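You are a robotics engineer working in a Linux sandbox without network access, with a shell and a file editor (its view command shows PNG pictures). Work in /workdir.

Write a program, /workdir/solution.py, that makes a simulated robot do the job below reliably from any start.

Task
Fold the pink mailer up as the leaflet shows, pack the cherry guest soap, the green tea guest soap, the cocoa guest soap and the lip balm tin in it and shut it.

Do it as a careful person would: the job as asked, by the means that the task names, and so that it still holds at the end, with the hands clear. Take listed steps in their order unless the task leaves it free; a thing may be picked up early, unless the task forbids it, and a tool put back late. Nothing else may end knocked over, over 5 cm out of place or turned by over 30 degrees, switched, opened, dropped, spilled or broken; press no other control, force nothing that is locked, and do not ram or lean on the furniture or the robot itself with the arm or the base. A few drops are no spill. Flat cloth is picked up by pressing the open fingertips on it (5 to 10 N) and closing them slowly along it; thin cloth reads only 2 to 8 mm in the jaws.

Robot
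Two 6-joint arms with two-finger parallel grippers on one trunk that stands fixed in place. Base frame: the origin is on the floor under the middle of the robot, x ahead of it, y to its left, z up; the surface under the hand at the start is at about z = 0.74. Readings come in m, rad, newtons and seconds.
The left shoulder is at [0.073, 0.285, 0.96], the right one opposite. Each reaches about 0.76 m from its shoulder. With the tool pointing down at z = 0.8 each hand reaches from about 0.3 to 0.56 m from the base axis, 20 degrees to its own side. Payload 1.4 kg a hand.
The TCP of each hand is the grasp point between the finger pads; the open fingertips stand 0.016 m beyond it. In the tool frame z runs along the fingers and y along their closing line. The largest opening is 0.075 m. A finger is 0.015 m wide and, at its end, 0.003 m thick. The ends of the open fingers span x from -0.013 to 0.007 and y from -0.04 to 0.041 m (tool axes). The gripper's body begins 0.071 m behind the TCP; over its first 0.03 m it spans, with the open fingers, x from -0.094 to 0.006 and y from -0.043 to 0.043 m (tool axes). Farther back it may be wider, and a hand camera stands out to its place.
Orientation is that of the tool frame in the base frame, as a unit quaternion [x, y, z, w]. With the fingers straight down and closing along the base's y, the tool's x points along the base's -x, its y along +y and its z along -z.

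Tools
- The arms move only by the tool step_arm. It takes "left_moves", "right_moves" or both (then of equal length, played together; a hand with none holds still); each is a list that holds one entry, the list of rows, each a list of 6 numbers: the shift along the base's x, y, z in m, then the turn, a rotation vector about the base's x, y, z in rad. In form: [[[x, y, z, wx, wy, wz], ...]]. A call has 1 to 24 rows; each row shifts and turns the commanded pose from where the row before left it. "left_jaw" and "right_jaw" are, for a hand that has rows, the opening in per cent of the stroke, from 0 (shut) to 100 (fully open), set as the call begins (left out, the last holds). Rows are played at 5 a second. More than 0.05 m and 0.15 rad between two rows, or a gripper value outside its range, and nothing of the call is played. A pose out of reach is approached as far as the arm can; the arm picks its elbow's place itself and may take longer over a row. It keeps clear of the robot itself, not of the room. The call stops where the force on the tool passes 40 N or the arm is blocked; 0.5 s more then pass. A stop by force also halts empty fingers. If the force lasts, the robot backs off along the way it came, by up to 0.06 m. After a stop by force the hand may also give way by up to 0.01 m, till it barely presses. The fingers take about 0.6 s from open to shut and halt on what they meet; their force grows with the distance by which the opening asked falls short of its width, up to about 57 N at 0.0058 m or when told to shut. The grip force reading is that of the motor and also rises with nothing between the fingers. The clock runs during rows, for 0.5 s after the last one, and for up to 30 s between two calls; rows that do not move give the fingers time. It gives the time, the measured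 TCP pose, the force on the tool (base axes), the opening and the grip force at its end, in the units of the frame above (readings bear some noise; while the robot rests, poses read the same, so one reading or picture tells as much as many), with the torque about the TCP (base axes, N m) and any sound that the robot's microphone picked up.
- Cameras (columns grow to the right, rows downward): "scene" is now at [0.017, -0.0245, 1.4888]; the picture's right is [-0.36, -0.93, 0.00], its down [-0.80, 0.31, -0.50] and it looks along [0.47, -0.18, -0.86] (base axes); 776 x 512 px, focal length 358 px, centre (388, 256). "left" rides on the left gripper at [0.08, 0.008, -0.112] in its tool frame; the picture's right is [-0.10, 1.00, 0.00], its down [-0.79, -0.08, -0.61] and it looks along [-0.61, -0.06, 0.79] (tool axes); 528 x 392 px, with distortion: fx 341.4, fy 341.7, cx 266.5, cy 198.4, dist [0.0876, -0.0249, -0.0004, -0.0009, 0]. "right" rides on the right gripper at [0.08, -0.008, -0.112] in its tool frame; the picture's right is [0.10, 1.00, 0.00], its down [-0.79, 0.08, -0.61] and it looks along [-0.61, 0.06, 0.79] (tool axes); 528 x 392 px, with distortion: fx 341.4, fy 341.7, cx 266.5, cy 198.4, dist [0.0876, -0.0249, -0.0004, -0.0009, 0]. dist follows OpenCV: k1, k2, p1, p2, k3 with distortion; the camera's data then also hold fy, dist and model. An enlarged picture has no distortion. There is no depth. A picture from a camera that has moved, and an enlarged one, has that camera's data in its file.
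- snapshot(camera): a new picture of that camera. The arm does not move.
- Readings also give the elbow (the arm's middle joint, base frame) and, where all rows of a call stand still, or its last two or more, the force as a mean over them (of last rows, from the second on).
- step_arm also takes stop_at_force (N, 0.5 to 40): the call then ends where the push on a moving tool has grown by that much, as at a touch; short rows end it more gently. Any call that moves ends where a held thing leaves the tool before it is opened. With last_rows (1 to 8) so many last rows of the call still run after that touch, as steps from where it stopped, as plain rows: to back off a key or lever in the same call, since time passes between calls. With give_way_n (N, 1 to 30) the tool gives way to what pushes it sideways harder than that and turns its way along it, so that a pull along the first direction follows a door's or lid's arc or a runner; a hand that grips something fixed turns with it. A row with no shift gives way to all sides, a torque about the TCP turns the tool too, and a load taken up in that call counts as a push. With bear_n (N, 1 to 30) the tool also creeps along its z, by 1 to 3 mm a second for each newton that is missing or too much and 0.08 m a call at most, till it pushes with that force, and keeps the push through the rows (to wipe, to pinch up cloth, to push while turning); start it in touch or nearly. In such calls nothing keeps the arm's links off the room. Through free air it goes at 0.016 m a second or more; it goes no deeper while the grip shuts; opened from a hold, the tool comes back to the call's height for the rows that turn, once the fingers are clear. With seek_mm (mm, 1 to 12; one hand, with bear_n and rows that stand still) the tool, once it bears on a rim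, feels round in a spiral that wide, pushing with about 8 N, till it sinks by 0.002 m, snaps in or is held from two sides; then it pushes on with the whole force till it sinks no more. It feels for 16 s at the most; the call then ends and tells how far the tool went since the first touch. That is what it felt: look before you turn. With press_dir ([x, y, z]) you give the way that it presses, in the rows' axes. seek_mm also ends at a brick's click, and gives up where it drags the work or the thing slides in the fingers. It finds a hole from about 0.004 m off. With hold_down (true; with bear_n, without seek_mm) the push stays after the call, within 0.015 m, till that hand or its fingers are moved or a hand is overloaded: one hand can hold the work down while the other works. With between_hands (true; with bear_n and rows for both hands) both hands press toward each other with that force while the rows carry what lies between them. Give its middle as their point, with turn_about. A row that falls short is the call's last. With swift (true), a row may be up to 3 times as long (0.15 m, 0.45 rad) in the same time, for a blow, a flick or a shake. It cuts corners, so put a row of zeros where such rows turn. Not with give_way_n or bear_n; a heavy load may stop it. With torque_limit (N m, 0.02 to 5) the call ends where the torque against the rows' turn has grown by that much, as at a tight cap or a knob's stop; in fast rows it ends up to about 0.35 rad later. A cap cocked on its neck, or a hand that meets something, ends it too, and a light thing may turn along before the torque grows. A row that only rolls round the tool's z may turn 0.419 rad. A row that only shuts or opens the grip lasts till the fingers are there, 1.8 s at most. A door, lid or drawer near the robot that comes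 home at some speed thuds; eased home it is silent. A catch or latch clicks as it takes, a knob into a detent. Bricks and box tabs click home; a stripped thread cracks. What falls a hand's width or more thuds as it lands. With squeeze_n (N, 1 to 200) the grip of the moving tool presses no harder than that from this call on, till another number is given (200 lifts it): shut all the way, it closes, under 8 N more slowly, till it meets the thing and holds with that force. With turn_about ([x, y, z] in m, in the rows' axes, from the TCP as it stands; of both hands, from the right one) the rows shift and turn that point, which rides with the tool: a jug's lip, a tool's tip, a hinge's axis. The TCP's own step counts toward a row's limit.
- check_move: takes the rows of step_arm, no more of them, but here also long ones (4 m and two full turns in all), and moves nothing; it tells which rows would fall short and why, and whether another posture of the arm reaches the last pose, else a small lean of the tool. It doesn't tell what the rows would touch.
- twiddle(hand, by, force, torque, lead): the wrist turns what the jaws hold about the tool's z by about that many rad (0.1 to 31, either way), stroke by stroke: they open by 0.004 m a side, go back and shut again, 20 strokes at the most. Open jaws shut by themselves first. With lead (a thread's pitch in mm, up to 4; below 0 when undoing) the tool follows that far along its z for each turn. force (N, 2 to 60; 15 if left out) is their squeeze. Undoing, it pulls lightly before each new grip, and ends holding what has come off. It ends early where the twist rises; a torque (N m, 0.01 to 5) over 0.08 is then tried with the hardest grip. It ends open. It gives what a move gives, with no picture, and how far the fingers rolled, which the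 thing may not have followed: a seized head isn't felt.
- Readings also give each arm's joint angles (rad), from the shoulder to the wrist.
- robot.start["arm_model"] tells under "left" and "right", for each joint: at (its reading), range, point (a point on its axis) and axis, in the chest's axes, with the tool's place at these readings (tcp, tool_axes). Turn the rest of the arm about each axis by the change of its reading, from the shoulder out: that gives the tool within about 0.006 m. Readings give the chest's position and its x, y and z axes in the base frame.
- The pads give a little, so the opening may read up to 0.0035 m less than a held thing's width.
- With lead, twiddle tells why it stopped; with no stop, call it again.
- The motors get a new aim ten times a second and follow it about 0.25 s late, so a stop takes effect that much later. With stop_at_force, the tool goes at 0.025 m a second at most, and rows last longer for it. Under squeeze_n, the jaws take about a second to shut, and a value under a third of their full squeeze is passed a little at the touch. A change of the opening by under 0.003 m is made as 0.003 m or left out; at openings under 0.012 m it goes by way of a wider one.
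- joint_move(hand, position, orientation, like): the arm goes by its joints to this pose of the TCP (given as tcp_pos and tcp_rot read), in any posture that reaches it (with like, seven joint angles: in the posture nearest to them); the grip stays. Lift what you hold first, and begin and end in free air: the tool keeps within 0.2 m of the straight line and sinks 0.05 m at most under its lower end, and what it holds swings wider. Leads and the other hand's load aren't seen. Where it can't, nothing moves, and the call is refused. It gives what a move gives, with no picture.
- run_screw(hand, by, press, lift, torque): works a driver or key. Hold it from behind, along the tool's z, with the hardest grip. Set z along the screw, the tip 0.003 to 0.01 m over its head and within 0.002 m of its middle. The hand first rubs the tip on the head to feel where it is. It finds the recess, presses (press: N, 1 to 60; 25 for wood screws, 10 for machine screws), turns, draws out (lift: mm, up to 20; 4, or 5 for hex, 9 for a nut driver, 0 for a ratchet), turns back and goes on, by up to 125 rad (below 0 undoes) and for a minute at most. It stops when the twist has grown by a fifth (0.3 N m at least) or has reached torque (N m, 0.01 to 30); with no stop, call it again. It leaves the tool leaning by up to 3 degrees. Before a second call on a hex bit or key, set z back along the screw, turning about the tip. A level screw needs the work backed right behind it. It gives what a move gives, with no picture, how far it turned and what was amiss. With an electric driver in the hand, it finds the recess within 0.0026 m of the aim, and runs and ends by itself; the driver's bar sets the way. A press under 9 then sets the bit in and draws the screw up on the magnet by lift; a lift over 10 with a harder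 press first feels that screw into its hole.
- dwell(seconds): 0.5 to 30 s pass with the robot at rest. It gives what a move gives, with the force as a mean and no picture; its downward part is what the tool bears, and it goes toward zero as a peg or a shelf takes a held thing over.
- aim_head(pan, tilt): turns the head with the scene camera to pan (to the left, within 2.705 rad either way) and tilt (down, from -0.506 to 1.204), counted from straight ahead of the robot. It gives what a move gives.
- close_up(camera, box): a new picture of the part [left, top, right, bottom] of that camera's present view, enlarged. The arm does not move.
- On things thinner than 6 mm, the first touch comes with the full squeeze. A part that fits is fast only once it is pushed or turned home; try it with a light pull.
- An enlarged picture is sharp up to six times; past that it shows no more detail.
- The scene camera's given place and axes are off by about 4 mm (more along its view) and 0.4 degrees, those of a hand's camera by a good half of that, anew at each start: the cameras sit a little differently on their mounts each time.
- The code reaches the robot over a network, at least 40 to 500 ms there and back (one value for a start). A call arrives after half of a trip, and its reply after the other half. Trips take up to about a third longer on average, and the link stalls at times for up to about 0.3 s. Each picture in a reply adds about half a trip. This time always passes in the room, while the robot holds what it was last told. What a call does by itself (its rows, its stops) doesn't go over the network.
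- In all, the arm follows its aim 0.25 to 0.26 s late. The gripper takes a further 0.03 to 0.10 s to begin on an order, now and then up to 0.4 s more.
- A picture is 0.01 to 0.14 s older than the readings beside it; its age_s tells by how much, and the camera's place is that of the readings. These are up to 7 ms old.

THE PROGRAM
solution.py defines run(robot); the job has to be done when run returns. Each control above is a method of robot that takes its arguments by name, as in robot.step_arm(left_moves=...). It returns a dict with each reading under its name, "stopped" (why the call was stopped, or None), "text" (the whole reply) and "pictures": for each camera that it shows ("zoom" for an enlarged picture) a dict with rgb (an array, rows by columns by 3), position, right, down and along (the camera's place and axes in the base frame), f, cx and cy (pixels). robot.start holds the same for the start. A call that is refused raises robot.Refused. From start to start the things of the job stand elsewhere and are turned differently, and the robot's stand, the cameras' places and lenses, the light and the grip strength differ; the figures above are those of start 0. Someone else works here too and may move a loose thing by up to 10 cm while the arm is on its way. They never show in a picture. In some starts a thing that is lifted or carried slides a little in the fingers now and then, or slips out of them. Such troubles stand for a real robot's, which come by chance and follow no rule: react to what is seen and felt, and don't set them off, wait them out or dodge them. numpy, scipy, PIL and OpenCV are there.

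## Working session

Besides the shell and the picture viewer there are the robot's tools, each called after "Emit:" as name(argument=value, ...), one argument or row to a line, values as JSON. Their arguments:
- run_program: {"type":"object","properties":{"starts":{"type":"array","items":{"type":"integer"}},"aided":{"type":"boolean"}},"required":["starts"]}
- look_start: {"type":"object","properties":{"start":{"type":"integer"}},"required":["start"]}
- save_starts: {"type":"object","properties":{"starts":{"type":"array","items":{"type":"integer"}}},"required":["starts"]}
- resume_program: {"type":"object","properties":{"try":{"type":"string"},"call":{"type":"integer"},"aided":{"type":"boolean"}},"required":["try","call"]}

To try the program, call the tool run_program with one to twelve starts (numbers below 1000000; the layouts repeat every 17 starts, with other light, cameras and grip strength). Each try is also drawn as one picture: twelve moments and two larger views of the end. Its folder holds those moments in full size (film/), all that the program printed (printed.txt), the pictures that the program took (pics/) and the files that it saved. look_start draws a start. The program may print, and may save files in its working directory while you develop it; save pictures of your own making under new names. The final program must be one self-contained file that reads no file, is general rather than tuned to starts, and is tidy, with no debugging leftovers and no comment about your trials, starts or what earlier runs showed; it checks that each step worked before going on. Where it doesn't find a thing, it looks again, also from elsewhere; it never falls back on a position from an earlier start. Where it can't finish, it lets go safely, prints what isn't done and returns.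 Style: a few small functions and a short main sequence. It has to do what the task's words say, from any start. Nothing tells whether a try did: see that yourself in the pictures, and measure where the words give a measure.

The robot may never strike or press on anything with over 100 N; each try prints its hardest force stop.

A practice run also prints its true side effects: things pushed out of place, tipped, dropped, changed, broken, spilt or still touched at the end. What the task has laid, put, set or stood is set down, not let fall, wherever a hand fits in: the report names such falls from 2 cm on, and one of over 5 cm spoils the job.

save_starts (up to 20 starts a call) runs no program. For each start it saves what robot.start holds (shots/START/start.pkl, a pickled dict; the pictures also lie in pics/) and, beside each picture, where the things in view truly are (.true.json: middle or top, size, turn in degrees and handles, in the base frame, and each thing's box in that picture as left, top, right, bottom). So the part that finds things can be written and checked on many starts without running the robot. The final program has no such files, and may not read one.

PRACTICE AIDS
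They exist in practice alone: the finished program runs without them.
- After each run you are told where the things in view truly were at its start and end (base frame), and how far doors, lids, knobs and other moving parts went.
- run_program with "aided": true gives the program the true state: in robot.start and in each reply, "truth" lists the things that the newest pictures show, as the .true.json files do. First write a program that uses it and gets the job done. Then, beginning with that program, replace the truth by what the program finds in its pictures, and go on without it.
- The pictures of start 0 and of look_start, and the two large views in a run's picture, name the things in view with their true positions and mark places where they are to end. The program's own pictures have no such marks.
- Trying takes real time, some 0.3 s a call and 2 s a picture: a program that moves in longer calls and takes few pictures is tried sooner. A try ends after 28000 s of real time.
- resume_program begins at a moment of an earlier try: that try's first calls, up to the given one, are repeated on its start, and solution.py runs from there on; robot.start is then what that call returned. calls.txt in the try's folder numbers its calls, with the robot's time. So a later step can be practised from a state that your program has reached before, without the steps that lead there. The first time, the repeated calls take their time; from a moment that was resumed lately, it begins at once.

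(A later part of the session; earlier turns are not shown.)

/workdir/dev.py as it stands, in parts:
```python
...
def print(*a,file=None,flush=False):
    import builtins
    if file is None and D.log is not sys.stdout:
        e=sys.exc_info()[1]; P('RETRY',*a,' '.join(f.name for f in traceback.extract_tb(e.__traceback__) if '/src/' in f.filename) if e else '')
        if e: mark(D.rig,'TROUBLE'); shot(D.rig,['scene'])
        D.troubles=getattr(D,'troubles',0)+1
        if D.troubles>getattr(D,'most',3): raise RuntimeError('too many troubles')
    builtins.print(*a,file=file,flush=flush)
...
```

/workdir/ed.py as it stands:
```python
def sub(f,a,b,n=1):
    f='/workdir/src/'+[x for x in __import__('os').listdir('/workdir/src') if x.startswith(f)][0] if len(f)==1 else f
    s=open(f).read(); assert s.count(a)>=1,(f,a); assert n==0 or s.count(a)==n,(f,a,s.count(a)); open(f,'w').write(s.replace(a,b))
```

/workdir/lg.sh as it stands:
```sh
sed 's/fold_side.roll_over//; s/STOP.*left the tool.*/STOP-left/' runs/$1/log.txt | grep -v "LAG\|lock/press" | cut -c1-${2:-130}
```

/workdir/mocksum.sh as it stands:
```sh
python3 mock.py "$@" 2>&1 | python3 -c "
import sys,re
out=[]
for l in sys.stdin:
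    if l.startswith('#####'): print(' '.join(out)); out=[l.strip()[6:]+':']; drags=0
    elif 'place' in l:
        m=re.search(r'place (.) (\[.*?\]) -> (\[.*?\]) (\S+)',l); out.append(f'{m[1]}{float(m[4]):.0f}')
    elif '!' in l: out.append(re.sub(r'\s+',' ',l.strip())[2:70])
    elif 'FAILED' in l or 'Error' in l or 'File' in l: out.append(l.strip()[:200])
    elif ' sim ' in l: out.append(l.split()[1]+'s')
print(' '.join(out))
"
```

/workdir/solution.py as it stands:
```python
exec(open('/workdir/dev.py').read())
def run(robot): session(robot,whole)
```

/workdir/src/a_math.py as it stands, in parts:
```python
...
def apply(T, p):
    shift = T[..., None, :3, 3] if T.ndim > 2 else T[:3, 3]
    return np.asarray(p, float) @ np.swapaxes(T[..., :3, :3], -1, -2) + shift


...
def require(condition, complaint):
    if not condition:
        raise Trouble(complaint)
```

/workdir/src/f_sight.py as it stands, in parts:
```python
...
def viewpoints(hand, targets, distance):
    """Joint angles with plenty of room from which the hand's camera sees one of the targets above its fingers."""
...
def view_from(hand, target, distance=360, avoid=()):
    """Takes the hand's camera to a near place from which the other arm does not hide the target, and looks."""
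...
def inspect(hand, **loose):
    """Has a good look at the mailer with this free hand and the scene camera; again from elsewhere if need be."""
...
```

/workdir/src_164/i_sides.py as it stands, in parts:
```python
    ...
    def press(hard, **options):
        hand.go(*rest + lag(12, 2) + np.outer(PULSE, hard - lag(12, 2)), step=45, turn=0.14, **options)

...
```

View /workdir/pics/m.png

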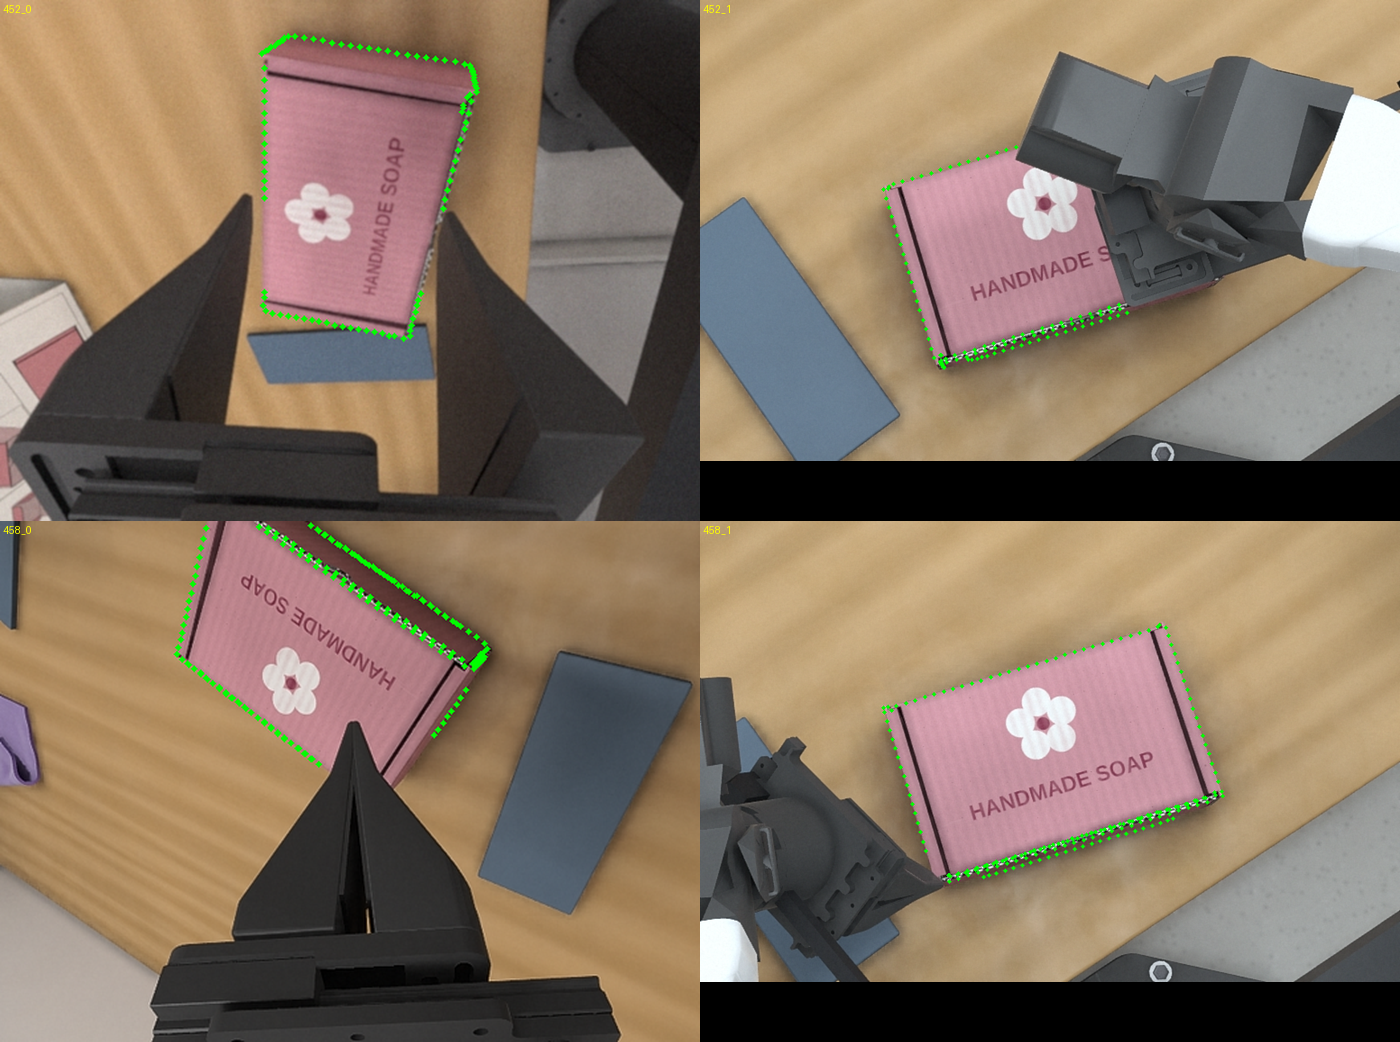

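```bash
cd /workdir && python3 - <<'EOF'
from ed import sub
sub('f','''def view_from(hand, target, distance=360, avoid=()):
    """Takes the hand's camera to a near place from which the other arm does not hide the target, and looks."""
    q = viewpoints(hand, [target], distance)
''','''def view_from(hand, target, avoid=(), side=Z):
    """Takes the hand's camera to a near place toward that side from which the other arm does not hide the target, and looks."""
    q = viewpoints(hand, [target])
''')
sub('f','''def viewpoints(hand, targets, distance):''','''def viewpoints(hand, targets):''')
sub('f','''np.array(targets)[:, None] - distance * sight''','''np.array(targets)[:, None] - RANGE * sight''')
sub('f','''.sum(-1) / distance ** 2, 0.25, 1)''','''.sum(-1) / RANGE ** 2, 0.25, 1)''')
sub('f','''- line[:, 0, 2] / distance + sum''','''- line[:, 0] @ side / RANGE + sum''')
sub('f','''viewpoints(hand, targets, 360)''','''viewpoints(hand, targets)''')
sub('f','''0.004, 9, 9, 6, 0.008, 0.008])
''','''0.004, 9, 9, 6, 0.008, 0.008])
RANGE = 360
''')
sub('f','''def inspect(hand, **loose):''','''def inspect(hand, side=Z, **loose):''')
sub('f','''apply(rig.M, [10, 30 * SIDE[hand.name], 40]), avoid=tried)''','''apply(rig.M, [10, 30 * SIDE[hand.name], 40]), tried, (rig.M @ hand.mirror)[:3, :3] @ side)''')
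sub('k','''    inspect(hand, lid=20)
''','''    inspect(hand, 2 * (X + Y), lid=20)
''')
EOF
grep -n "view_from" src/*.py; for s in 206 212 222; do echo "## $s"; bash lg.sh 165_start$s 200 | grep -B9 -A3 "RETRY.*slip" | grep -v "choose"; done
```

```text
src/f_sight.py:48:def view_from(hand, target, avoid=(), side=Z):
src/f_sight.py:182:        view = view_from(hand, apply(rig.M, [10, 30 * SIDE[hand.name], 40]), tried, (rig.M @ hand.mirror)[:3, :3] @ side)
src/j_goods.py:77:        if sight(rig, name, view_from(hand, target, avoid=tried)):
## 206
375 pack/pick l[-7 281 41]P[0 -0 -5]w69.7/0 
376 pack/pick l[-9 279 10]P[-0 -1 -2]w69.7/0 
377 pack/pick l[-10 278 9]P[-0 -0 -0]w41.8/12 
378 pack/pick l[-12 278 92]P[0 -0 4]w42.1/0  green[325 284 762 -62 7]
379 arrive/travel l[-10 276 95]P[0 0 0]w21.8/0  green[331 286 757 -58 0] STOP-left
384 track  243/0.96 moved [0 -0 -0] err [0.9 0.6 0.1]  
RETRY Trouble: the green tea soap has slipped out. attempt pack_goods pack require
=== 384 TROUBLE t=723 real=1603
386 let_go/withdraw l[-22 10 100]P[0 -0 -0] 
387 let_go/withdraw l[-22 10 100]P[0 -0 -0]w40.0/0 
## 212
372 pack/pick l[-47 264 41]P[-0 0 -3]w69.6/0 
373 pack/pick l[-52 264 13]P[-1 0 -3]w69.6/0 
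374 pack/pick l[-53 264 12]P[-0 0 -3]w41.8/11 
375 pack/pick l[-59 264 90]P[0 0 0]w11.6/0  green[380 209 757 -20 0] STOP-left
376 pack/pick l[-58 266 90]P[0 -0 1] r[14 288 190]P[0 0 1]w39.7/0 
380 track  187/0.89 moved [0 0 -0] err [ 1.3 -0.7  0.1]  
RETRY Trouble: the green tea soap has slipped out. attempt pack_goods pack require
=== 380 TROUBLE t=640 real=1348
382 let_go/withdraw l[-19 13 103]P[0 -0 0] 
383 let_go/withdraw l[-19 13 103]P[0 -0 -0]w40.0/0 
--
414 pack/pick r[128 374 38]P[1 -0 -3]w69.6/0 
415 pack/pick r[133 374 11]P[1 -1 -2]w69.6/0 
416 pack/pick r[133 375 11]P[1 -1 -2]w41.8/10 
417 pack/pick r[134 371 89]P[0 0 0]w20.0/0  cocoa[395 -450 757 158 0] STOP-left
418 pack/pick l[-31 17 90]P[-1 -0 2]w49.9/0 r[134 371 90]P[-0 0 2] 
426 track  213/0.92 moved [-4 2 0] err [ 0.5 -0.   0.1]  
RETRY Trouble: the cocoa soap has slipped out. attempt pack_goods pack require
=== 426 TROUBLE t=717 real=1439
429 let_go/withdraw r[29 50 102]P[0 -0 -0] 
430 let_go/withdraw r[29 51 102]P[0 -0 -0]w40.0/0 
## 222
303 pack/pick l[157 305 44]P[-0 -0 -3]w69.8/0 
304 pack/pick l[155 304 11]P[-0 -0 -3]w69.8/0 
305 pack/pick l[154 303 10]P[-0 -0 -2]w41.8/10 
306 pack/pick l[148 304 80]P[-0 -0 5]w41.8/10  green[521 350 826 -13 2]
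307 arrive/travel l[184 193 151]P[0 0 0]w28.2/0  green[582 256 749 22 0] STOP-left
312 track  228/0.97 moved [0 -0 -0] err [ 0.  -1.7 -0.2]  
RETRY Trouble: the green tea soap has slipped out. attempt pack_goods pack require
=== 312 TROUBLE t=513 real=1102
314 let_go/withdraw l[-24 10 98]P[0 0 0] 
315 let_go/withdraw l[-25 11 97]P[-0 -0 1]w40.0/0 
```

```bash
cd /workdir && python3 - <<'EOF'
import re,glob
for f in sorted(glob.glob('runs/16[235]_start*/log.txt')):
    out=[]; on={'l':0,'r':0}
    for l in open(f):
        if l.startswith('===') and ' lock ' in l: on[l.split()[3][0]]=1; out.append('|'+l.split()[3][0]); continue
        if not l[0].isdigit(): continue
        for m in re.finditer(r' ([lr])t=(\d+)',l):
            if on[m[1]]: out.append(f"{m[1]}{m[2]}"+('' if 'lock' in l else '@'+l.split()[1].split('/')[-1]))
        if 'click' in l: out.append('C%d'%l.count('click'))
    print(f[5:-8],*out)
EOF
```

```text
162_start12 |l l72 l89 C2 |r r74 r76 r90 C2
162_start16 |l l72 l75 l76 l92 C2 |r r73 r90 C2 r89@withdraw l90@shut_lid
162_start19 |l l75 l77 l88 C2 |r r74 r90 C2 r95@shut_lid
162_start204 |l l78 l80 C2 l91 |r r91 C2
162_start205 |r r80 C2 r84 r91 |l l77 l91 C2
162_start21
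162_start24 |l l73 l75 l91 C2 |r r76 r80 C2 r91
162_start25 |l l54 l59 l69 l63 l62 l63 l65 l66 l70 l64 l68 l70 l72 l69 l65 l68 l70 l68 l70 l71 l68 l70 l80 C2 |r r74 r80 C2 r91
162_start27 |l l74 l78 l80 C2 l91 |r r74 r71 r89 C2
162_start28 |l l70 l69 l70 l72 l80 C2 l82 l91 |r r91 C2 l90@withdraw
162_start32 |r r90 C2 |l l76 l91 C2
162_start6 |l l48 l54 l42 l55 l60 l49@withdraw l35@withdraw l37@close_wall l40@close_wall l43@close_wall l46@close_wall l48@close_wall l58@close_wall |l l62 l65 l69 l71 l81 C2 l83 l88 |l l90 |l
163_start6 |l l48 l54 l42 l56 l59 l72 l68 l72 l80 C2 l90 |r r75 r80 C2 r91
165_start206 |l l59 l61 l71 l69 l67 l64 l66 l68 l70 l72 l68 l66 l64 l66 l71 l73 l70 l75 l80 C2 l84 l91 |r r72 r80 C2 r83 r86 r91 l90@withdraw
165_start209 |l l73 l75 l78 l91 C2 |r r74 r81 C2 r87 r89
165_start212 |l l77 l80 C2 l86 l91 |r r78 r80 C2 r87 r90
165_start215 |l l73 l81 C2 l91 |r r72 r74 r89 C2 r91@clamp_side
165_start218 |l l76 l80 C2 l82 l90 |r r75 r78 r90 C2
165_start219 |r r78 r80 C2 r91 |l l80 C2 l87 l91
165_start220 |l l75 l80 C2 l84 l91 |r r74 r81 C2 r91
165_start221 |l l74 l78 l81 C2 l90 |r r77 r80 C2 r89 r91@clamp_side
165_start222 |r r78 r81 C2 r83 r90 |l l75 l79 l91 C2
165_start226 |l l78 l81 C2 l83 l91 |r r79 C2 r91
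```

```bash
cd /workdir && awk '/=== .* lock left/,/=== .* hold_box/' runs/162_start25/log.txt | grep -v LAG | cut -c1-130 | tail -22; echo; awk '/=== .* lock left/,/=== .* hold_box/' runs/165_start215/log.txt | grep -v LAG | cut -c1-130 | tail -22; echo;  awk '/=== .* lock left/,/=== .* hold_box/' runs/165_start206/log.txt | grep -v LAG | cut -c1-130 | head -70
```

```text
317 lock/press l[46 100 25]P[1 1 -10]w9.9/8 
318 lock/press l[45 100 23]P[1 2 -12]w9.9/8 
319 lock/press l[43 102 22]P[2 2 -12]w9.9/8 
320 lock/press l[44 101 22]P[1 2 -12]w9.9/9 
321 lock/press l[48 100 27]P[1 0 -8]w9.9/8 li=109
322 lock/press l[43 99 21]P[0 2 -14]w14.8/1 lt=71 li=103
323 fold_side/lock l[51 99 30]P[0 -0 -1]w14.8/1 
324 lock/squeeze_lightly l[51 100 30]P[0 -0 -1]w9.9/5 lt=68 li=112
325 lock/press l[48 100 27]P[0 1 -6]w9.9/5 
326 lock/press l[46 100 25]P[0 1 -9]w9.9/6 
327 lock/press l[44 101 22]P[0 2 -11]w9.9/6 lt=70 li=110
328 lock/press l[44 101 22]P[1 2 -11]w9.9/6 
329 lock/press l[45 100 23]P[1 2 -11]w9.9/6 
330 lock/press l[49 99 27]P[0 0 -7]w9.9/6 
331 lock/press l[43 99 20]P[0 2 -14]w14.8/0 lt=80 li=99 [click, click]
332 fold_side/lock l[51 98 29]P[0 -0 -1]w15.1/0 
333 fold_side/clamp_side l[50 99 29]P[0 -0 -1]w9.1/52  M[384 -107 -8 0]
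334 keep_hold/press_down l[47 98 24]P[0 1 -10]w9.1/52 
335 let_go/withdraw r[41 102 18]P[-0 -0 -0]w2.1/52 
336 let_go/withdraw r[42 101 19]P[-0 -0 -1]w40.0/0 rfe=79 M[386 -109 -8 0]
337 let_go/withdraw r[39 102 89]P[-1 0 1]w40.0/0 
=== 337 hold_box left t=606 real=1459

=== 214 lock left t=365 real=799
215 fold_side/lock l[44 100 23]P[-1 1 -2]w9.0/15 
216 lock/press l[44 100 23]P[-1 1 -2]w9.0/15 li=107 lt=73
217 lock/press l[46 101 23]P[-1 1 -3]w9.0/16 li=100 lt=81 [click, click]
218 lock/press l[45 100 23]P[-1 1 -4]w9.0/16 
219 lock/press l[46 100 22]P[-2 1 -3]w14.9/0 li=89 lt=91
220 lock/press l[45 99 22]P[-1 1 -4]w14.9/0  M[414 -35 7 0]
221 fold_side/lock l[46 98 24]P[-1 0 0]w15.1/0 
222 fold_side/clamp_side l[46 100 24]P[-0 0 0]w8.6/59 
223 keep_hold/press_down l[43 100 19]P[-0 1 -10]w8.6/59 
224 let_go/withdraw r[39 98 16]P[-0 -0 -0]w2.1/59 
225 let_go/withdraw r[40 98 17]P[0 -1 -1]w39.9/0 rbe=88 rfe=90
226 let_go/withdraw r[33 101 80]P[-2 0 3]w39.9/0 
=== 226 hold_box left t=405 real=904

=== 251 lock left t=417 real=878
252 fold_side/lock l[44 101 22]P[-2 2 -1]w8.6/20 lt=59 li=120
253 lock/press l[44 101 22]P[-2 1 -2]w8.6/20 
254 lock/press l[45 102 21]P[-2 1 -2]w8.6/20 lt=61 li=118
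255 lock/press l[44 101 21]P[-1 1 -3]w8.6/21 
256 lock/press l[45 100 21]P[-1 1 -3]w14.6/0 lt=71 li=103
257 fold_side/lock l[47 100 23]P[-2 1 2]w14.8/1 
258 lock/squeeze_lightly l[47 101 23]P[-2 0 2]w11.2/4 lt=69 li=109 lfe=91
259 lock/squeeze_lightly l[47 101 23]P[-2 0 2]w16.3/0 lt=67 li=106 lfe=90
260 lock/squeeze_lightly l[47 102 23]P[-1 0 2]w8.6/30 li=113
261 lock/squeeze_lightly l[47 101 24]P[-1 0 1]w15.7/1 lt=64 li=110
262 lock/squeeze_lightly l[47 102 24]P[-1 0 1]w8.8/20 li=115
263 lock/squeeze_lightly l[47 101 24]P[-1 0 1]w15.8/1 li=111
264 lock/squeeze_lightly l[47 102 24]P[-1 0 1]w9.1/7 li=115
265 fold_side/lock l[45 102 22]P[-1 1 -4]w9.1/7 
266 lock/press l[45 102 22]P[-0 1 -5]w9.1/7 lt=66 li=114
267 lock/press l[46 102 22]P[-1 1 -5]w9.2/7 lt=68 li=112
268 lock/press l[46 103 21]P[-1 1 -4]w9.2/7 lt=70 li=110
269 lock/press l[46 101 21]P[-1 1 -4]w15.4/1 lt=72 li=102
270 fold_side/lock l[47 100 24]P[0 -0 -0]w15.4/0 
271 lock/squeeze_lightly l[47 102 24]P[-1 -0 1]w8.6/31 lt=68 li=112
272 lock/squeeze_lightly l[48 101 24]P[-0 -0 -0]w15.8/1 lt=66 li=109
273 lock/squeeze_lightly l[48 102 24]P[-1 -0 1]w8.6/25 li=113
274 lock/squeeze_lightly l[47 101 24]P[-1 0 1]w15.8/1 li=110
275 lock/squeeze_lightly l[47 102 24]P[-0 -0 0]w8.6/26 li=114
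276 lock/squeeze_lightly l[47 101 24]P[-1 0 1]w15.8/1 lt=64 li=110
277 lock/squeeze_lightly l[47 102 24]P[-0 -0 0]w8.6/27 li=115
278 lock/squeeze_lightly l[47 102 24]P[-1 0 1]w15.8/0 li=111
279 lock/squeeze_lightly l[47 102 24]P[-1 0 1]w9.0/9 li=115
280 fold_side/lock l[46 102 22]P[-1 1 -4]w9.0/9 
281 lock/press l[45 102 22]P[-0 1 -5]w9.0/9 lt=66 li=114
282 lock/press l[46 102 21]P[-0 1 -5]w9.1/10 lt=71 li=109
283 lock/press l[46 102 22]P[-0 1 -5]w9.2/10 lt=73 li=107
284 lock/press l[46 100 21]P[-0 1 -5]w15.1/0 lt=70 li=109
285 fold_side/lock l[47 100 24]P[0 -0 -1]w15.2/0 
286 lock/squeeze_lightly l[47 102 24]P[0 -0 -0]w9.4/4 li=111
287 fold_side/lock l[46 102 22]P[-0 1 -5]w9.4/4 
288 lock/press l[46 103 21]P[-0 0 -5]w9.5/4 lt=75 li=105
289 lock/press l[46 103 21]P[-1 0 -5]w9.6/5 lt=80 li=100 [click, click]
290 lock/press l[46 103 21]P[-0 0 -5]w9.6/5 
291 lock/press l[46 100 21]P[0 1 -6]w14.4/0 lt=84 li=95
292 lock/press l[46 101 19]P[-2 1 -3]w14.5/0 lt=91 li=89
293 fold_side/lock l[47 101 22]P[-2 1 1]w14.5/0 
294 fold_side/clamp_side l[47 102 21]P[-2 0 1]w8.6/59 
295 keep_hold/press_down l[45 102 18]P[-0 1 -9]w8.6/59 
296 let_go/withdraw r[40 96 17]P[-0 0 -1]w2.0/59 
297 let_go/withdraw r[40 96 17]P[-1 0 -0]w40.0/0 rfe=85
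298 let_go/withdraw r[36 99 86]P[-1 0 1]w40.0/0 rw=1
=== 298 hold_box left t=575 real=1296
```

```bash
cd /workdir && python3 - <<'EOF'
from ed import sub
sub('i','''        if "click" in rig.heard:
            press(effort * lag(24, 0))
        hand.go(rest)
''','''        for _ in range(2 * ("click" in rig.heard)):
            press(1.3 * lag(24, 0))
        hand.go(rest)
''')
sub('j','''    hand.do(lifted, keep=1)
    return laid
''','''    hand.do(lifted, keep=1)
    require(abs(hand.opening - width) < 5, f"the {name} has slipped out")
    return laid
''')
EOF
python3 -c "
from lay import L; print(sorted(L)[:20])"; time bash mocksum.sh 102 104 107 110 114 118 2>&1 | cut -c1-400
```

```text
[0, 1, 2, 3, 4, 5, 6, 7, 8, 9, 10, 11, 12, 13, 14, 15, 16]
File "/workdir/mock.py", line 56, in <module> File "/workdir/mock.py", line 20, in world KeyError: 102
real	0m0.891s
user	0m0.747s
sys	0m0.159s
```

```bash
cd /workdir && (bash mocksum.sh 0 1 2 3 4 5 6 7 8 > /tmp/m1.txt 2>&1 & bash mocksum.sh 9 10 11 12 13 14 15 16 > /tmp/m2.txt 2>&1; wait); cut -c1-330 /tmp/m1.txt /tmp/m2.txt; cat devmode.sh
```

```text
0: l2 r24 l1 r26 r3 r4 l2 r1 l861 r2 662s
1: l2 r0 l1 l3 tight left stand_walls/prop_walls [41 127 21 99 10] r2 l0 l1 r1 632s
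2: l2 r3 l2 r6 l1 r23 r1 r8 tight right stand_walls/prop_walls [31 80 21 99 7] tight left stand_walls/prop_walls [52 84 60 99 8] tight right stand_walls/prop_walls [31 81 15 99 9] tight left stand_walls/prop_walls [52 84 60 99 9] l4 r1 l1 r1 666s
3: l3 r47 l2 r48 l1 r46 r3 r3 l2 r1 l18 r2 681s
4: l2 r4 l0 r14 r1 r12 tight right stand_walls/prop_walls [36 120 21 99 10] l4 r1 l2 r1 642s
5: l6 r13 l3 r11 l2 r37 l1 r65 r1 r4 l2 r1 l44 r2 693s
6: l2 r34 l2 r32 l2 r35 l1 r32 r12 r7 l3 r1 l1339 r2 701s
7: l2 r3 l2 r9 l1 r19 r1 tight right stand_walls/raise_back_wall [18 248 2 99 99] r6 tight right stand_walls/prop_walls [26 68 21 99 9] l2 r1 l1 r1 674s
8: l7 r8 l4 r6 l3 r5 l2 r5 l2 r4 r2 r4 tight right stand_walls/prop_walls [26 99 21 99 10] l2 r1 l3 r1 707s

9: l3 r4 l2 r4 l1 r3 r2 r3 tight right stand_walls/prop_walls [24 92 21 99 10] l2 r0 l4 r1 687s
10: l1 r8 tight left hold_front/break_back_crease [29 193 141 99 6] tight right hold_front/break_back_crease [16 277 29 99 6] tight right break_back_crease/withdraw [13 276 29 99 -2] tight right park/travel [14 273 106 99 -2] r1 r4 l2 r0 l5 r2 650s
11: l1 r4 r1 r4 tight right stand_walls/prop_walls [38 120 21 99 10] l2 r0 l2 r1 628s
12: l2 r7 l2 r8 l1 r8 r1 r4 tight right stand_walls/prop_walls [45 135 21 99 10] l2 r0 l1 r1 662s
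13: l2 r14 l2 r10 l1 r14 r1 r3 l2 r1 l474 r2 692s
14: l3 r4 l1 r3 r1 r3 tight right stand_walls/prop_walls [31 109 21 99 10] l2 r0 l2 r1 650s
15: l2 r2 l2 r1 l0 l3 tight left stand_walls/prop_walls [53 130 21 99 10] r2 l0 l2 r1 644s
16: l2 r5 l2 r5 l1 r5 r2 r3 l2 r0 l3 r2 697s
printf "exec(open('/workdir/dev.py').read())\ndef run(robot): session(robot,whole)\n" > solution.py
```

```bash
cd /workdir && for r in 162_start6 162_start27 162_start24 162_start21; do echo "## $r"; grep "   place" runs/$r/log.txt | cut -c1-110; done; python3 mock.py 6 10 2>&1 | grep "place\|###\|pin_back" | cut -c1-150
```

```text
## 162_start6
   place l [478 -180 -1] -> [433 -165 -19] 1.7 [22 62 21 99] [36 222 28 99] rim 25
   place r [478 -180 -1] -> [418 -135 23] 21.4 [5 47 21 99] [17 194 28 99] rim 5
   place l [457 -176 -8] -> [442 -176 -14] 1.6 [15 64 21 99] [22 247 28 99] rim 35
   place r [457 -176 -8] -> [412 -146 22] 17.7 [1 41 21 99] [14 190 28 99] rim 17
   place l [450 -177 -11] -> [435 -177 -17] 1.5 [17 61 21 99] [34 233 28 99] rim 35
   place r [450 -177 -11] -> [405 -147 19] 17.4 [6 25 21 99] [12 194 28 99] rim 17
   place l [442 -178 -13] -> [442 -178 -13] 0.5 [14 64 21 99] [19 247 28 99] rim 35
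   place r [442 -178 -13] -> [412 -148 23] 19.8 [-0 43 21 99] [14 189 28 99] rim 17
   place r [442 -177 -13] -> [427 -162 -31] 3.7 [13 193 23 99] [12 80 33 99] rim 25
   place r [472 -131 -30] -> [397 -161 0] 4.2 [10 82 11 99] [26 124 76 99] rim 25
   place l [414 -143 0] -> [429 -173 6] 2.9 [41 91 26 99] [32 117 10 99] rim 25
   place l [451 -159 -8] -> [451 -159 -8] 2.5 [33 147 26 99] [30 108 10 99] rim 55
   place l [455 -163 -8] -> [455 -163 -8] 2.4 [33 152 26 99] [31 111 10 99] rim 55
   place l [459 -166 -9] -> [459 -166 -9] 2.4 [33 157 26 99] [31 113 10 99] rim 45
## 162_start27
   place l [469 -96 -23] -> [469 -96 -23] 0.3 [32 95 21 99] [36 247 28 99] rim 37
   place r [469 -96 -23] -> [424 -126 19] 4.4 [10 46 21 99] [12 220 28 99] rim 45
   place r [469 -97 -23] -> [454 -67 -35] 0.9 [14 205 44 99] [28 106 33 99] rim 31
   place r [484 -68 -36] -> [409 -128 0] 4.1 [16 98 11 99] [28 132 62 99] rim 45
   place l [421 -120 -0] -> [421 -120 -0] 3.1 [38 102 26 99] [30 107 8 99] rim 45
   place r [423 -120 -1] -> [423 -120 -1] 0.4 [20 104 26 99] [51 130 19 99] rim 55
   place l [425 -122 -2] -> [395 13 -2] 4.9 [7 56 37 99] [43 99 19 99] rim 35
   place r [425 -122 -2] -> [395 -47 -8] 1.7 [12 59 19 99] [35 173 37 99] rim 95
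## 162_start24
   place l [301 -37 -20] -> [376 -52 -38] 1.9 [23 48 21 99] [35 103 28 99] rim 55
   place r [301 -37 -20] -> [421 -22 22] 2.4 [17 61 21 99] [44 200 28 99] rim 17
   place l [347 -46 -28] -> [392 -61 -34] 1.6 [25 55 21 99] [43 131 28 99] rim 39
   place r [347 -46 -28] -> [407 -16 14] 3.0 [12 35 21 99] [39 213 15 99] rim 23
   place l [380 -57 -32] -> [380 -57 -32] 0.5 [21 38 21 99] [42 126 28 99] rim 37
   place r [380 -57 -32] -> [395 -12 10] 9.7 [11 18 21 99] [38 203 5 99] rim 25
   place r [379 -57 -32] -> [409 -42 -38] 0.8 [19 151 40 99] [22 87 33 99] rim 67
   place r [434 -37 -39] -> [389 -67 3] 4.0 [29 89 11 99] [48 116 15 99] rim 35
   place l [407 -59 2] -> [407 -59 2] 2.9 [36 84 26 99] [30 94 9 99] rim 47
   place r [406 -59 2] -> [406 -59 -4] 0.8 [31 78 26 99] [48 118 20 99] rim 45
   place l [409 -61 -3] -> [364 14 3] 1.5 [13 50 37 99] [39 73 19 99] rim 124
   place r [409 -61 -3] -> [394 -61 -9] 0.9 [14 59 19 99] [29 174 37 99] rim 161
## 162_start21
##### 6
   place l [466 -187 -2] -> [421 -187 -14] 2.5 [20 48 21 99] [30 229 28 99] rim [32 32 28 28]
   place r [466 -187 -2] -> [406 -142 22] 33.5 [-1 33 21 99] [20 187 28 99] rim [32 32 28 28 32 19 8 2]
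   place l [444 -187 -8] -> [428 -187 -14] 2.2 [16 56 21 99] [26 236 28 99] rim [28 28]
   place r [444 -187 -8] -> [414 -142 22] 32.2 [-1 41 21 99] [15 195 28 99] rim [28 32 32 28 28 18 4 -8]
   place l [436 -187 -11] -> [421 -187 -17] 2.1 [18 52 21 99] [33 221 28 99] rim [28 28]
   place r [436 -187 -11] -> [406 -142 19] 34.9 [5 23 21 99] [14 198 28 99] rim [28 32 32 32 28 28 32 22 12 -12]
   place l [428 -187 -14] -> [428 -187 -14] 0.9 [16 56 21 99] [26 236 28 99] rim [28]
   place r [428 -187 -14] -> [414 -142 22] 32.4 [-1 41 21 99] [15 195 28 99] rim [28 28 32 32 28 28 18 4 -8]
   choose r take_front_wall/pin_back_wall 0.8 40>-100 [45 262 27 24 33]
   place r [428 -187 -14] -> [414 -172 -32] 12.1 [10 174 23 99] [14 72 33 99] rim [28 32 32 42 28]
   place r [414 -172 -32] -> [398 -172 -2] 6.7 [15 82 11 99] [14 130 60 99] rim [28 42 32 32 28 29 32 18]
   place l [398 -172 -2] -> [398 -187 -2] 2.9 [41 84 26 99] [20 77 11 99] rim [18 32]
   place r [398 -187 -2] -> [414 -172 -8] 0.9 [21 75 26 99] [55 129 20 99] rim [32 48]
   place l [414 -172 -8] -> [398 -52 -2] 1338.6 [-157 -70 37 99] [33 96 20 99] rim [143 128 113 98 83 68 53 42 28]
   place r [414 -172 -8] -> [414 -67 -8] 2.5 [11 61 20 99] [20 194 37 99] rim [143 128 113 98 83 68 53 38]
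##### 10
   place l [471 -100 -24] -> [471 -100 -24] 0.6 [28 99 21 99] [37 244 28 99] rim [30]
   place r [471 -100 -24] -> [411 -100 18] 7.5 [7 31 21 99] [27 207 28 99] rim [30 37 42 37 30 22 30 32 28 36 33 35 22]
   choose r take_front_wall/pin_back_wall 0.4 10>-100 [16 277 29 22 6]
   place r [471 -100 -24] -> [456 -85 -36] 1.0 [14 203 29 99] [22 112 33 99] rim [30 46 46]
   place r [456 -85 -36] -> [396 -130 0] 4.0 [22 84 11 99] [32 125 60 99] rim [46 52 40 30 22 28 28 28]
   place l [396 -130 0] -> [396 -130 0] 2.1 [38 77 26 99] [21 78 11 99] rim [28]
   place r [396 -130 0] -> [396 -130 0] 0.4 [19 77 26 99] [50 97 20 99] rim [42]
   place l [396 -130 0] -> [366 -10 -6] 4.7 [7 48 37 99] [34 58 20 99] rim [149 137 125 112 98 82 68 56 42]
   place r [396 -130 0] -> [396 -55 -12] 1.5 [13 57 20 99] [24 177 37 99] rim [149 137 125 112 98 84]
```

```bash
cd /workdir && bash devmode.sh && cat solution.py && cp -r src src_166
```

```text
exec(open('/workdir/dev.py').read())
def run(robot): session(robot,whole)
```

Emit:
run_program(
  starts=[220,206,209,221,226,227,228,229,231,234,241,242],
  aided=true,
)

```text
start 220: the program ran to its end; ended at 780 s after 458 calls; force stops 0; side effects: none; picture: runs/166_start220/film.png
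truly, at the start (base frame, m): pink mailer middle [0.442, -0.138, 0.741], turned -94.0 degrees; cherry guest soap middle [0.439, 0.205, 0.757], turned -110.0 degrees; pink mailer inside top [0.446, -0.138, 0.743], turned -94.0 degrees; green tea guest soap middle [0.533, 0.172, 0.757], turned -110.0 degrees; cocoa guest soap middle [0.421, -0.45, 0.757], turned -90.0 degrees; lip balm tin middle [0.521, -0.45, 0.757], turned -90.0 degrees; pink mailer right front ear middle [0.339, -0.259, 0.741], turned to -0.0 degrees (shut 90.0, open 0.0); pink mailer left front ear middle [0.358, -0.003, 0.741], turned to -0.0 degrees (shut 90.0, open 0.0); pink mailer front wall middle [0.347, -0.131, 0.741], turned to 0.0 degrees (shut 90.0, open 0.0); pink mailer right outer wall middle [0.432, -0.273, 0.741], turned to 0.0 degrees (shut 90.0, open 0.0); pink mailer right wall top middle [0.43, -0.308, 0.741], turned to 0.0 degrees (shut 90.0, open 0.0); pink mailer right inner wall middle [0.427, -0.342, 0.741], turned to 0.0 degrees (shut 90.0, open 0.0); pink mailer left wall top middle [0.455, 0.031, 0.741], turned to 0.0 degrees (shut 90.0, open 0.0); pink mailer left outer wall middle [0.452, -0.004, 0.741], turned to 0.0 degrees (shut 90.0, open 0.0); pink mailer left inner wall middle [0.458, 0.065, 0.741], turned to 0.0 degrees (shut 90.0, open 0.0); pink mailer right back ear middle [0.527, -0.273, 0.741], turned to 0.0 degrees (shut 90.0, open 0.0)
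truly, at the end (base frame, m): pink mailer middle [0.391, -0.047, 0.741], turned -98.0 degrees; cherry guest soap middle [0.428, 0.0, 0.752], turned 169.0 degrees; pink mailer inside top [0.395, -0.048, 0.743], turned -98.0 degrees; sample board middle [0.471, -0.45, 0.744], turned -90.0 degrees; order board middle [0.486, 0.189, 0.744], turned -110.0 degrees; pink mailer right wall top middle [0.377, -0.146, 0.805], turned to 89.7 degrees (shut 90.0, open 0.0); pink mailer right front ear middle [0.341, -0.141, 0.772], turned to 89.6 degrees (shut 90.0, open 0.0); pink mailer left wall top middle [0.406, 0.052, 0.804], turned to 91.5 degrees (shut 90.0, open 0.0); pink mailer right outer wall middle [0.376, -0.149, 0.773], turned to 89.6 degrees (shut 90.0, open 0.0); pink mailer left front ear middle [0.371, 0.057, 0.772], turned to 89.6 degrees (shut 90.0, open 0.0); pink mailer right inner wall middle [0.377, -0.142, 0.774], turned to 89.6 degrees (shut 90.0, open 0.0); pink mailer right lid wing middle [0.378, -0.138, 0.779], turned to 89.1 degrees (shut 90.0, open 0.0); pink mailer left outer wall middle [0.407, 0.056, 0.773], turned to 89.6 degrees (shut 90.0, open 0.0); pink mailer right back ear middle [0.411, -0.151, 0.771], turned to 89.6 degrees (shut 90.0, open 0.0); pink mailer left inner wall middle [0.406, 0.048, 0.773], turned to 87.9 degrees (shut 90.0, open 0.0); pink mailer left lid wing middle [0.405, 0.044, 0.779], turned to 89.0 degrees (shut 90.0, open 0.0)
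truly, parts that move: pink mailer right front ear turns from 90 (shut) to 0 (open) degrees: -0 at the start, -0 to 156.5 on the way, 89.6 at the end; pink mailer left front ear turns from 90 (shut) to 0 (open) degrees: -0 at the start, -0 to 155.3 on the way, 89.6 at the end; pink mailer front wall turns from 90 (shut) to 0 (open) degrees: 0 at the start, 0 to 90.7 on the way, 89.2 at the end; pink mailer right outer wall turns from 90 (shut) to 0 (open) degrees: 0 at the start, -0.4 to 90.4 on the way, 89.6 at the end; pink mailer right wall top turns from 90 (shut) to 0 (open) degrees: 0 at the start, -1.2 to 98.3 on the way, 89.7 at the end; pink mailer right inner wall turns from 90 (shut) to 0 (open) degrees: 0 at the start, -1 to 108.4 on the way, 89.6 at the end; pink mailer left wall top turns from 90 (shut) to 0 (open) degrees: 0 at the start, 0 to 98.3 on the way, 91.5 at the end; pink mailer left outer wall turns from 90 (shut) to 0 (open) degrees: 0 at the start, -0.1 to 90.4 on the way, 89.6 at the end

start 206: the program ran to its end; ended at 923 s after 502 calls; force stops 0; side effects: none; picture: runs/166_start206/film.png
truly, at the start (base frame, m): pink mailer middle [0.305, -0.045, 0.741], turned -108.0 degrees; cherry guest soap middle [0.33, 0.339, 0.757], turned -121.0 degrees; pink mailer inside top [0.308, -0.046, 0.743], turned -108.0 degrees; green tea guest soap middle [0.415, 0.287, 0.757], turned -121.0 degrees; cocoa guest soap middle [0.363, -0.349, 0.757], turned 130.0 degrees; pink mailer right back ear middle [0.355, -0.196, 0.741], turned to 0.0 degrees (shut 90.0, open 0.0); pink mailer left outer wall middle [0.345, 0.084, 0.741], turned to 0.0 degrees (shut 90.0, open 0.0); pink mailer left wall top middle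 [0.356, 0.117, 0.741], turned to 0.0 degrees (shut 90.0, open 0.0); pink mailer left inner wall middle [0.366, 0.15, 0.741], turned to 0.0 degrees (shut 90.0, open 0.0); pink mailer left front ear middle [0.254, 0.107, 0.741], turned to -0.0 degrees (shut 90.0, open 0.0); pink mailer right outer wall middle [0.264, -0.173, 0.741], turned to 0.0 degrees (shut 90.0, open 0.0); pink mailer back wall middle [0.396, -0.074, 0.741], turned to -0.0 degrees (shut 90.0, open 0.0); pink mailer right lid wing middle [0.451, -0.212, 0.741], turned to 0.0 degrees (shut 90.0, open 0.0); pink mailer right wall top middle [0.253, -0.206, 0.741], turned to 0.0 degrees (shut 90.0, open 0.0); pink mailer left back ear middle [0.433, 0.049, 0.741], turned to 0.0 degrees (shut 90.0, open 0.0); pink mailer right inner wall middle [0.243, -0.239, 0.741], turned to 0.0 degrees (shut 90.0, open 0.0)
truly, at the end (base frame, m): pink mailer middle [0.37, -0.011, 0.741], turned -89.0 degrees; cherry guest soap middle [0.405, 0.042, 0.752], turned -170.0 degrees; pink mailer inside top [0.374, -0.011, 0.743], turned -89.0 degrees; green tea guest soap middle [0.349, 0.001, 0.752], turned -180.0 degrees; sample board middle [0.325, -0.381, 0.744], turned 130.0 degrees; order board middle [0.372, 0.313, 0.744], turned -121.0 degrees; pink mailer right wall top middle [0.371, -0.111, 0.805], turned to 89.9 degrees (shut 90.0, open 0.0); pink mailer right outer wall middle [0.371, -0.114, 0.773], turned to 89.6 degrees (shut 90.0, open 0.0); pink mailer right inner wall middle [0.371, -0.107, 0.773], turned to 89.4 degrees (shut 90.0, open 0.0); pink mailer right lid wing middle [0.371, -0.103, 0.779], turned to 89.1 degrees (shut 90.0, open 0.0); pink mailer left wall top middle [0.369, 0.09, 0.805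], turned to 88.5 degrees (shut 90.0, open 0.0); pink mailer left front ear middle [0.333, 0.089, 0.772], turned to 89.6 degrees (shut 90.0, open 0.0); pink mailer left outer wall middle [0.369, 0.093, 0.773], turned to 89.6 degrees (shut 90.0, open 0.0); pink mailer left inner wall middle [0.369, 0.086, 0.774], turned to 90.9 degrees (shut 90.0, open 0.0); pink mailer left lid wing middle [0.369, 0.082, 0.779], turned to 89.1 degrees (shut 90.0, open 0.0); pink mailer left back ear middle [0.404, 0.09, 0.771], turned to 89.6 degrees (shut 90.0, open 0.0)
truly, parts that move: pink mailer right back ear turns from 90 (shut) to 0 (open) degrees: 0 at the start, -6.9 to 158.8 on the way, 89.6 at the end; pink mailer left outer wall turns from 90 (shut) to 0 (open) degrees: 0 at the start, 0 to 90.5 on the way, 89.6 at the end; pink mailer left wall top turns from 90 (shut) to 0 (open) degrees: 0 at the start, 0 to 90 on the way, 88.5 at the end; pink mailer left inner wall turns from 90 (shut) to 0 (open) degrees: 0 at the start, 0 to 117.7 on the way, 90.9 at the end; pink mailer left front ear turns from 90 (shut) to 0 (open) degrees: -0 at the start, -0 to 156.6 on the way, 89.6 at the end; pink mailer right outer wall turns from 90 (shut) to 0 (open) degrees: 0 at the start, 0 to 90.4 on the way, 89.6 at the end; pink mailer back wall turns from 90 (shut) to 0 (open) degrees: -0 at the start, -0 to 139.3 on the way, 91.2 at the end; pink mailer right lid wing turns from 90 (shut) to 0 (open) degrees: 0 at the start, 0 to 146.8 on the way, 89.1 at the end

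start 209: the program ran to its end; ended at 780 s after 489 calls; force stops 0; side effects: none; picture: runs/166_start209/film.png
truly, at the start (base frame, m): pink mailer middle [0.294, -0.122, 0.741], turned -90.0 degrees; cherry guest soap middle [0.338, 0.173, 0.757], turned 7.0 degrees; pink mailer inside top [0.298, -0.122, 0.743], turned -90.0 degrees; green tea guest soap middle [0.326, 0.273, 0.757], turned 7.0 degrees; cocoa guest soap middle [0.441, -0.498, 0.757], turned 71.0 degrees; lip balm tin middle [0.346, -0.466, 0.757], turned 71.0 degrees; pink mailer left outer wall middle [0.294, 0.013, 0.741], turned to 0.0 degrees (shut 90.0, open 0.0); pink mailer left wall top middle [0.295, 0.048, 0.741], turned to 0.0 degrees (shut 90.0, open 0.0); pink mailer left front ear middle [0.2, 0.007, 0.741], turned to -0.0 degrees (shut 90.0, open 0.0); pink mailer left inner wall middle [0.295, 0.082, 0.741], turned to 0.0 degrees (shut 90.0, open 0.0); pink mailer left back ear middle [0.389, 0.006, 0.741], turned to 0.0 degrees (shut 90.0, open 0.0); pink mailer front wall middle [0.198, -0.121, 0.741], turned to 0.0 degrees (shut 90.0, open 0.0); pink mailer back wall middle [0.389, -0.122, 0.741], turned to -0.0 degrees (shut 90.0, open 0.0); pink mailer left lid wing middle [0.485, -0.007, 0.741], turned to 0.0 degrees (shut 90.0, open 0.0); order board middle [0.332, 0.223, 0.744], turned 7.0 degrees; pink mailer lid middle [0.483, -0.123, 0.741], turned to 0.0 degrees (shut 90.0, open 0.0)
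truly, at the end (base frame, m): pink mailer middle [0.396, -0.049, 0.741], turned -107.0 degrees; cherry guest soap middle [0.436, -0.011, 0.752], turned -17.0 degrees; pink mailer inside top [0.399, -0.05, 0.743], turned -107.0 degrees; sample board middle [0.394, -0.482, 0.744], turned 71.0 degrees; order board middle [0.332, 0.223, 0.744], turned 7.0 degrees; pink mailer right wall top middle [0.366, -0.145, 0.805], turned to 90.2 degrees (shut 90.0, open 0.0); pink mailer right outer wall middle [0.365, -0.148, 0.773], turned to 89.6 degrees (shut 90.0, open 0.0); pink mailer right back ear middle [0.399, -0.155, 0.771], turned to 89.6 degrees (shut 90.0, open 0.0); pink mailer right lid wing middle [0.368, -0.137, 0.779], turned to 89.1 degrees (shut 90.0, open 0.0); pink mailer right front ear middle [0.332, -0.134, 0.772], turned to 89.6 degrees (shut 90.0, open 0.0); pink mailer left wall top middle [0.425, 0.047, 0.805], turned to 90.1 degrees (shut 90.0, open 0.0); pink mailer left outer wall middle [0.426, 0.05, 0.773], turned to 89.6 degrees (shut 90.0, open 0.0); pink mailer left inner wall middle [0.424, 0.043, 0.773], turned to 89.2 degrees (shut 90.0, open 0.0); pink mailer left lid wing middle [0.423, 0.039, 0.779], turned to 89.1 degrees (shut 90.0, open 0.0); pink mailer left back ear middle [0.458, 0.036, 0.771], turned to 89.6 degrees (shut 90.0, open 0.0); pink mailer lid middle [0.396, -0.049, 0.802], turned to 90.9 degrees (shut 90.0, open 0.0)
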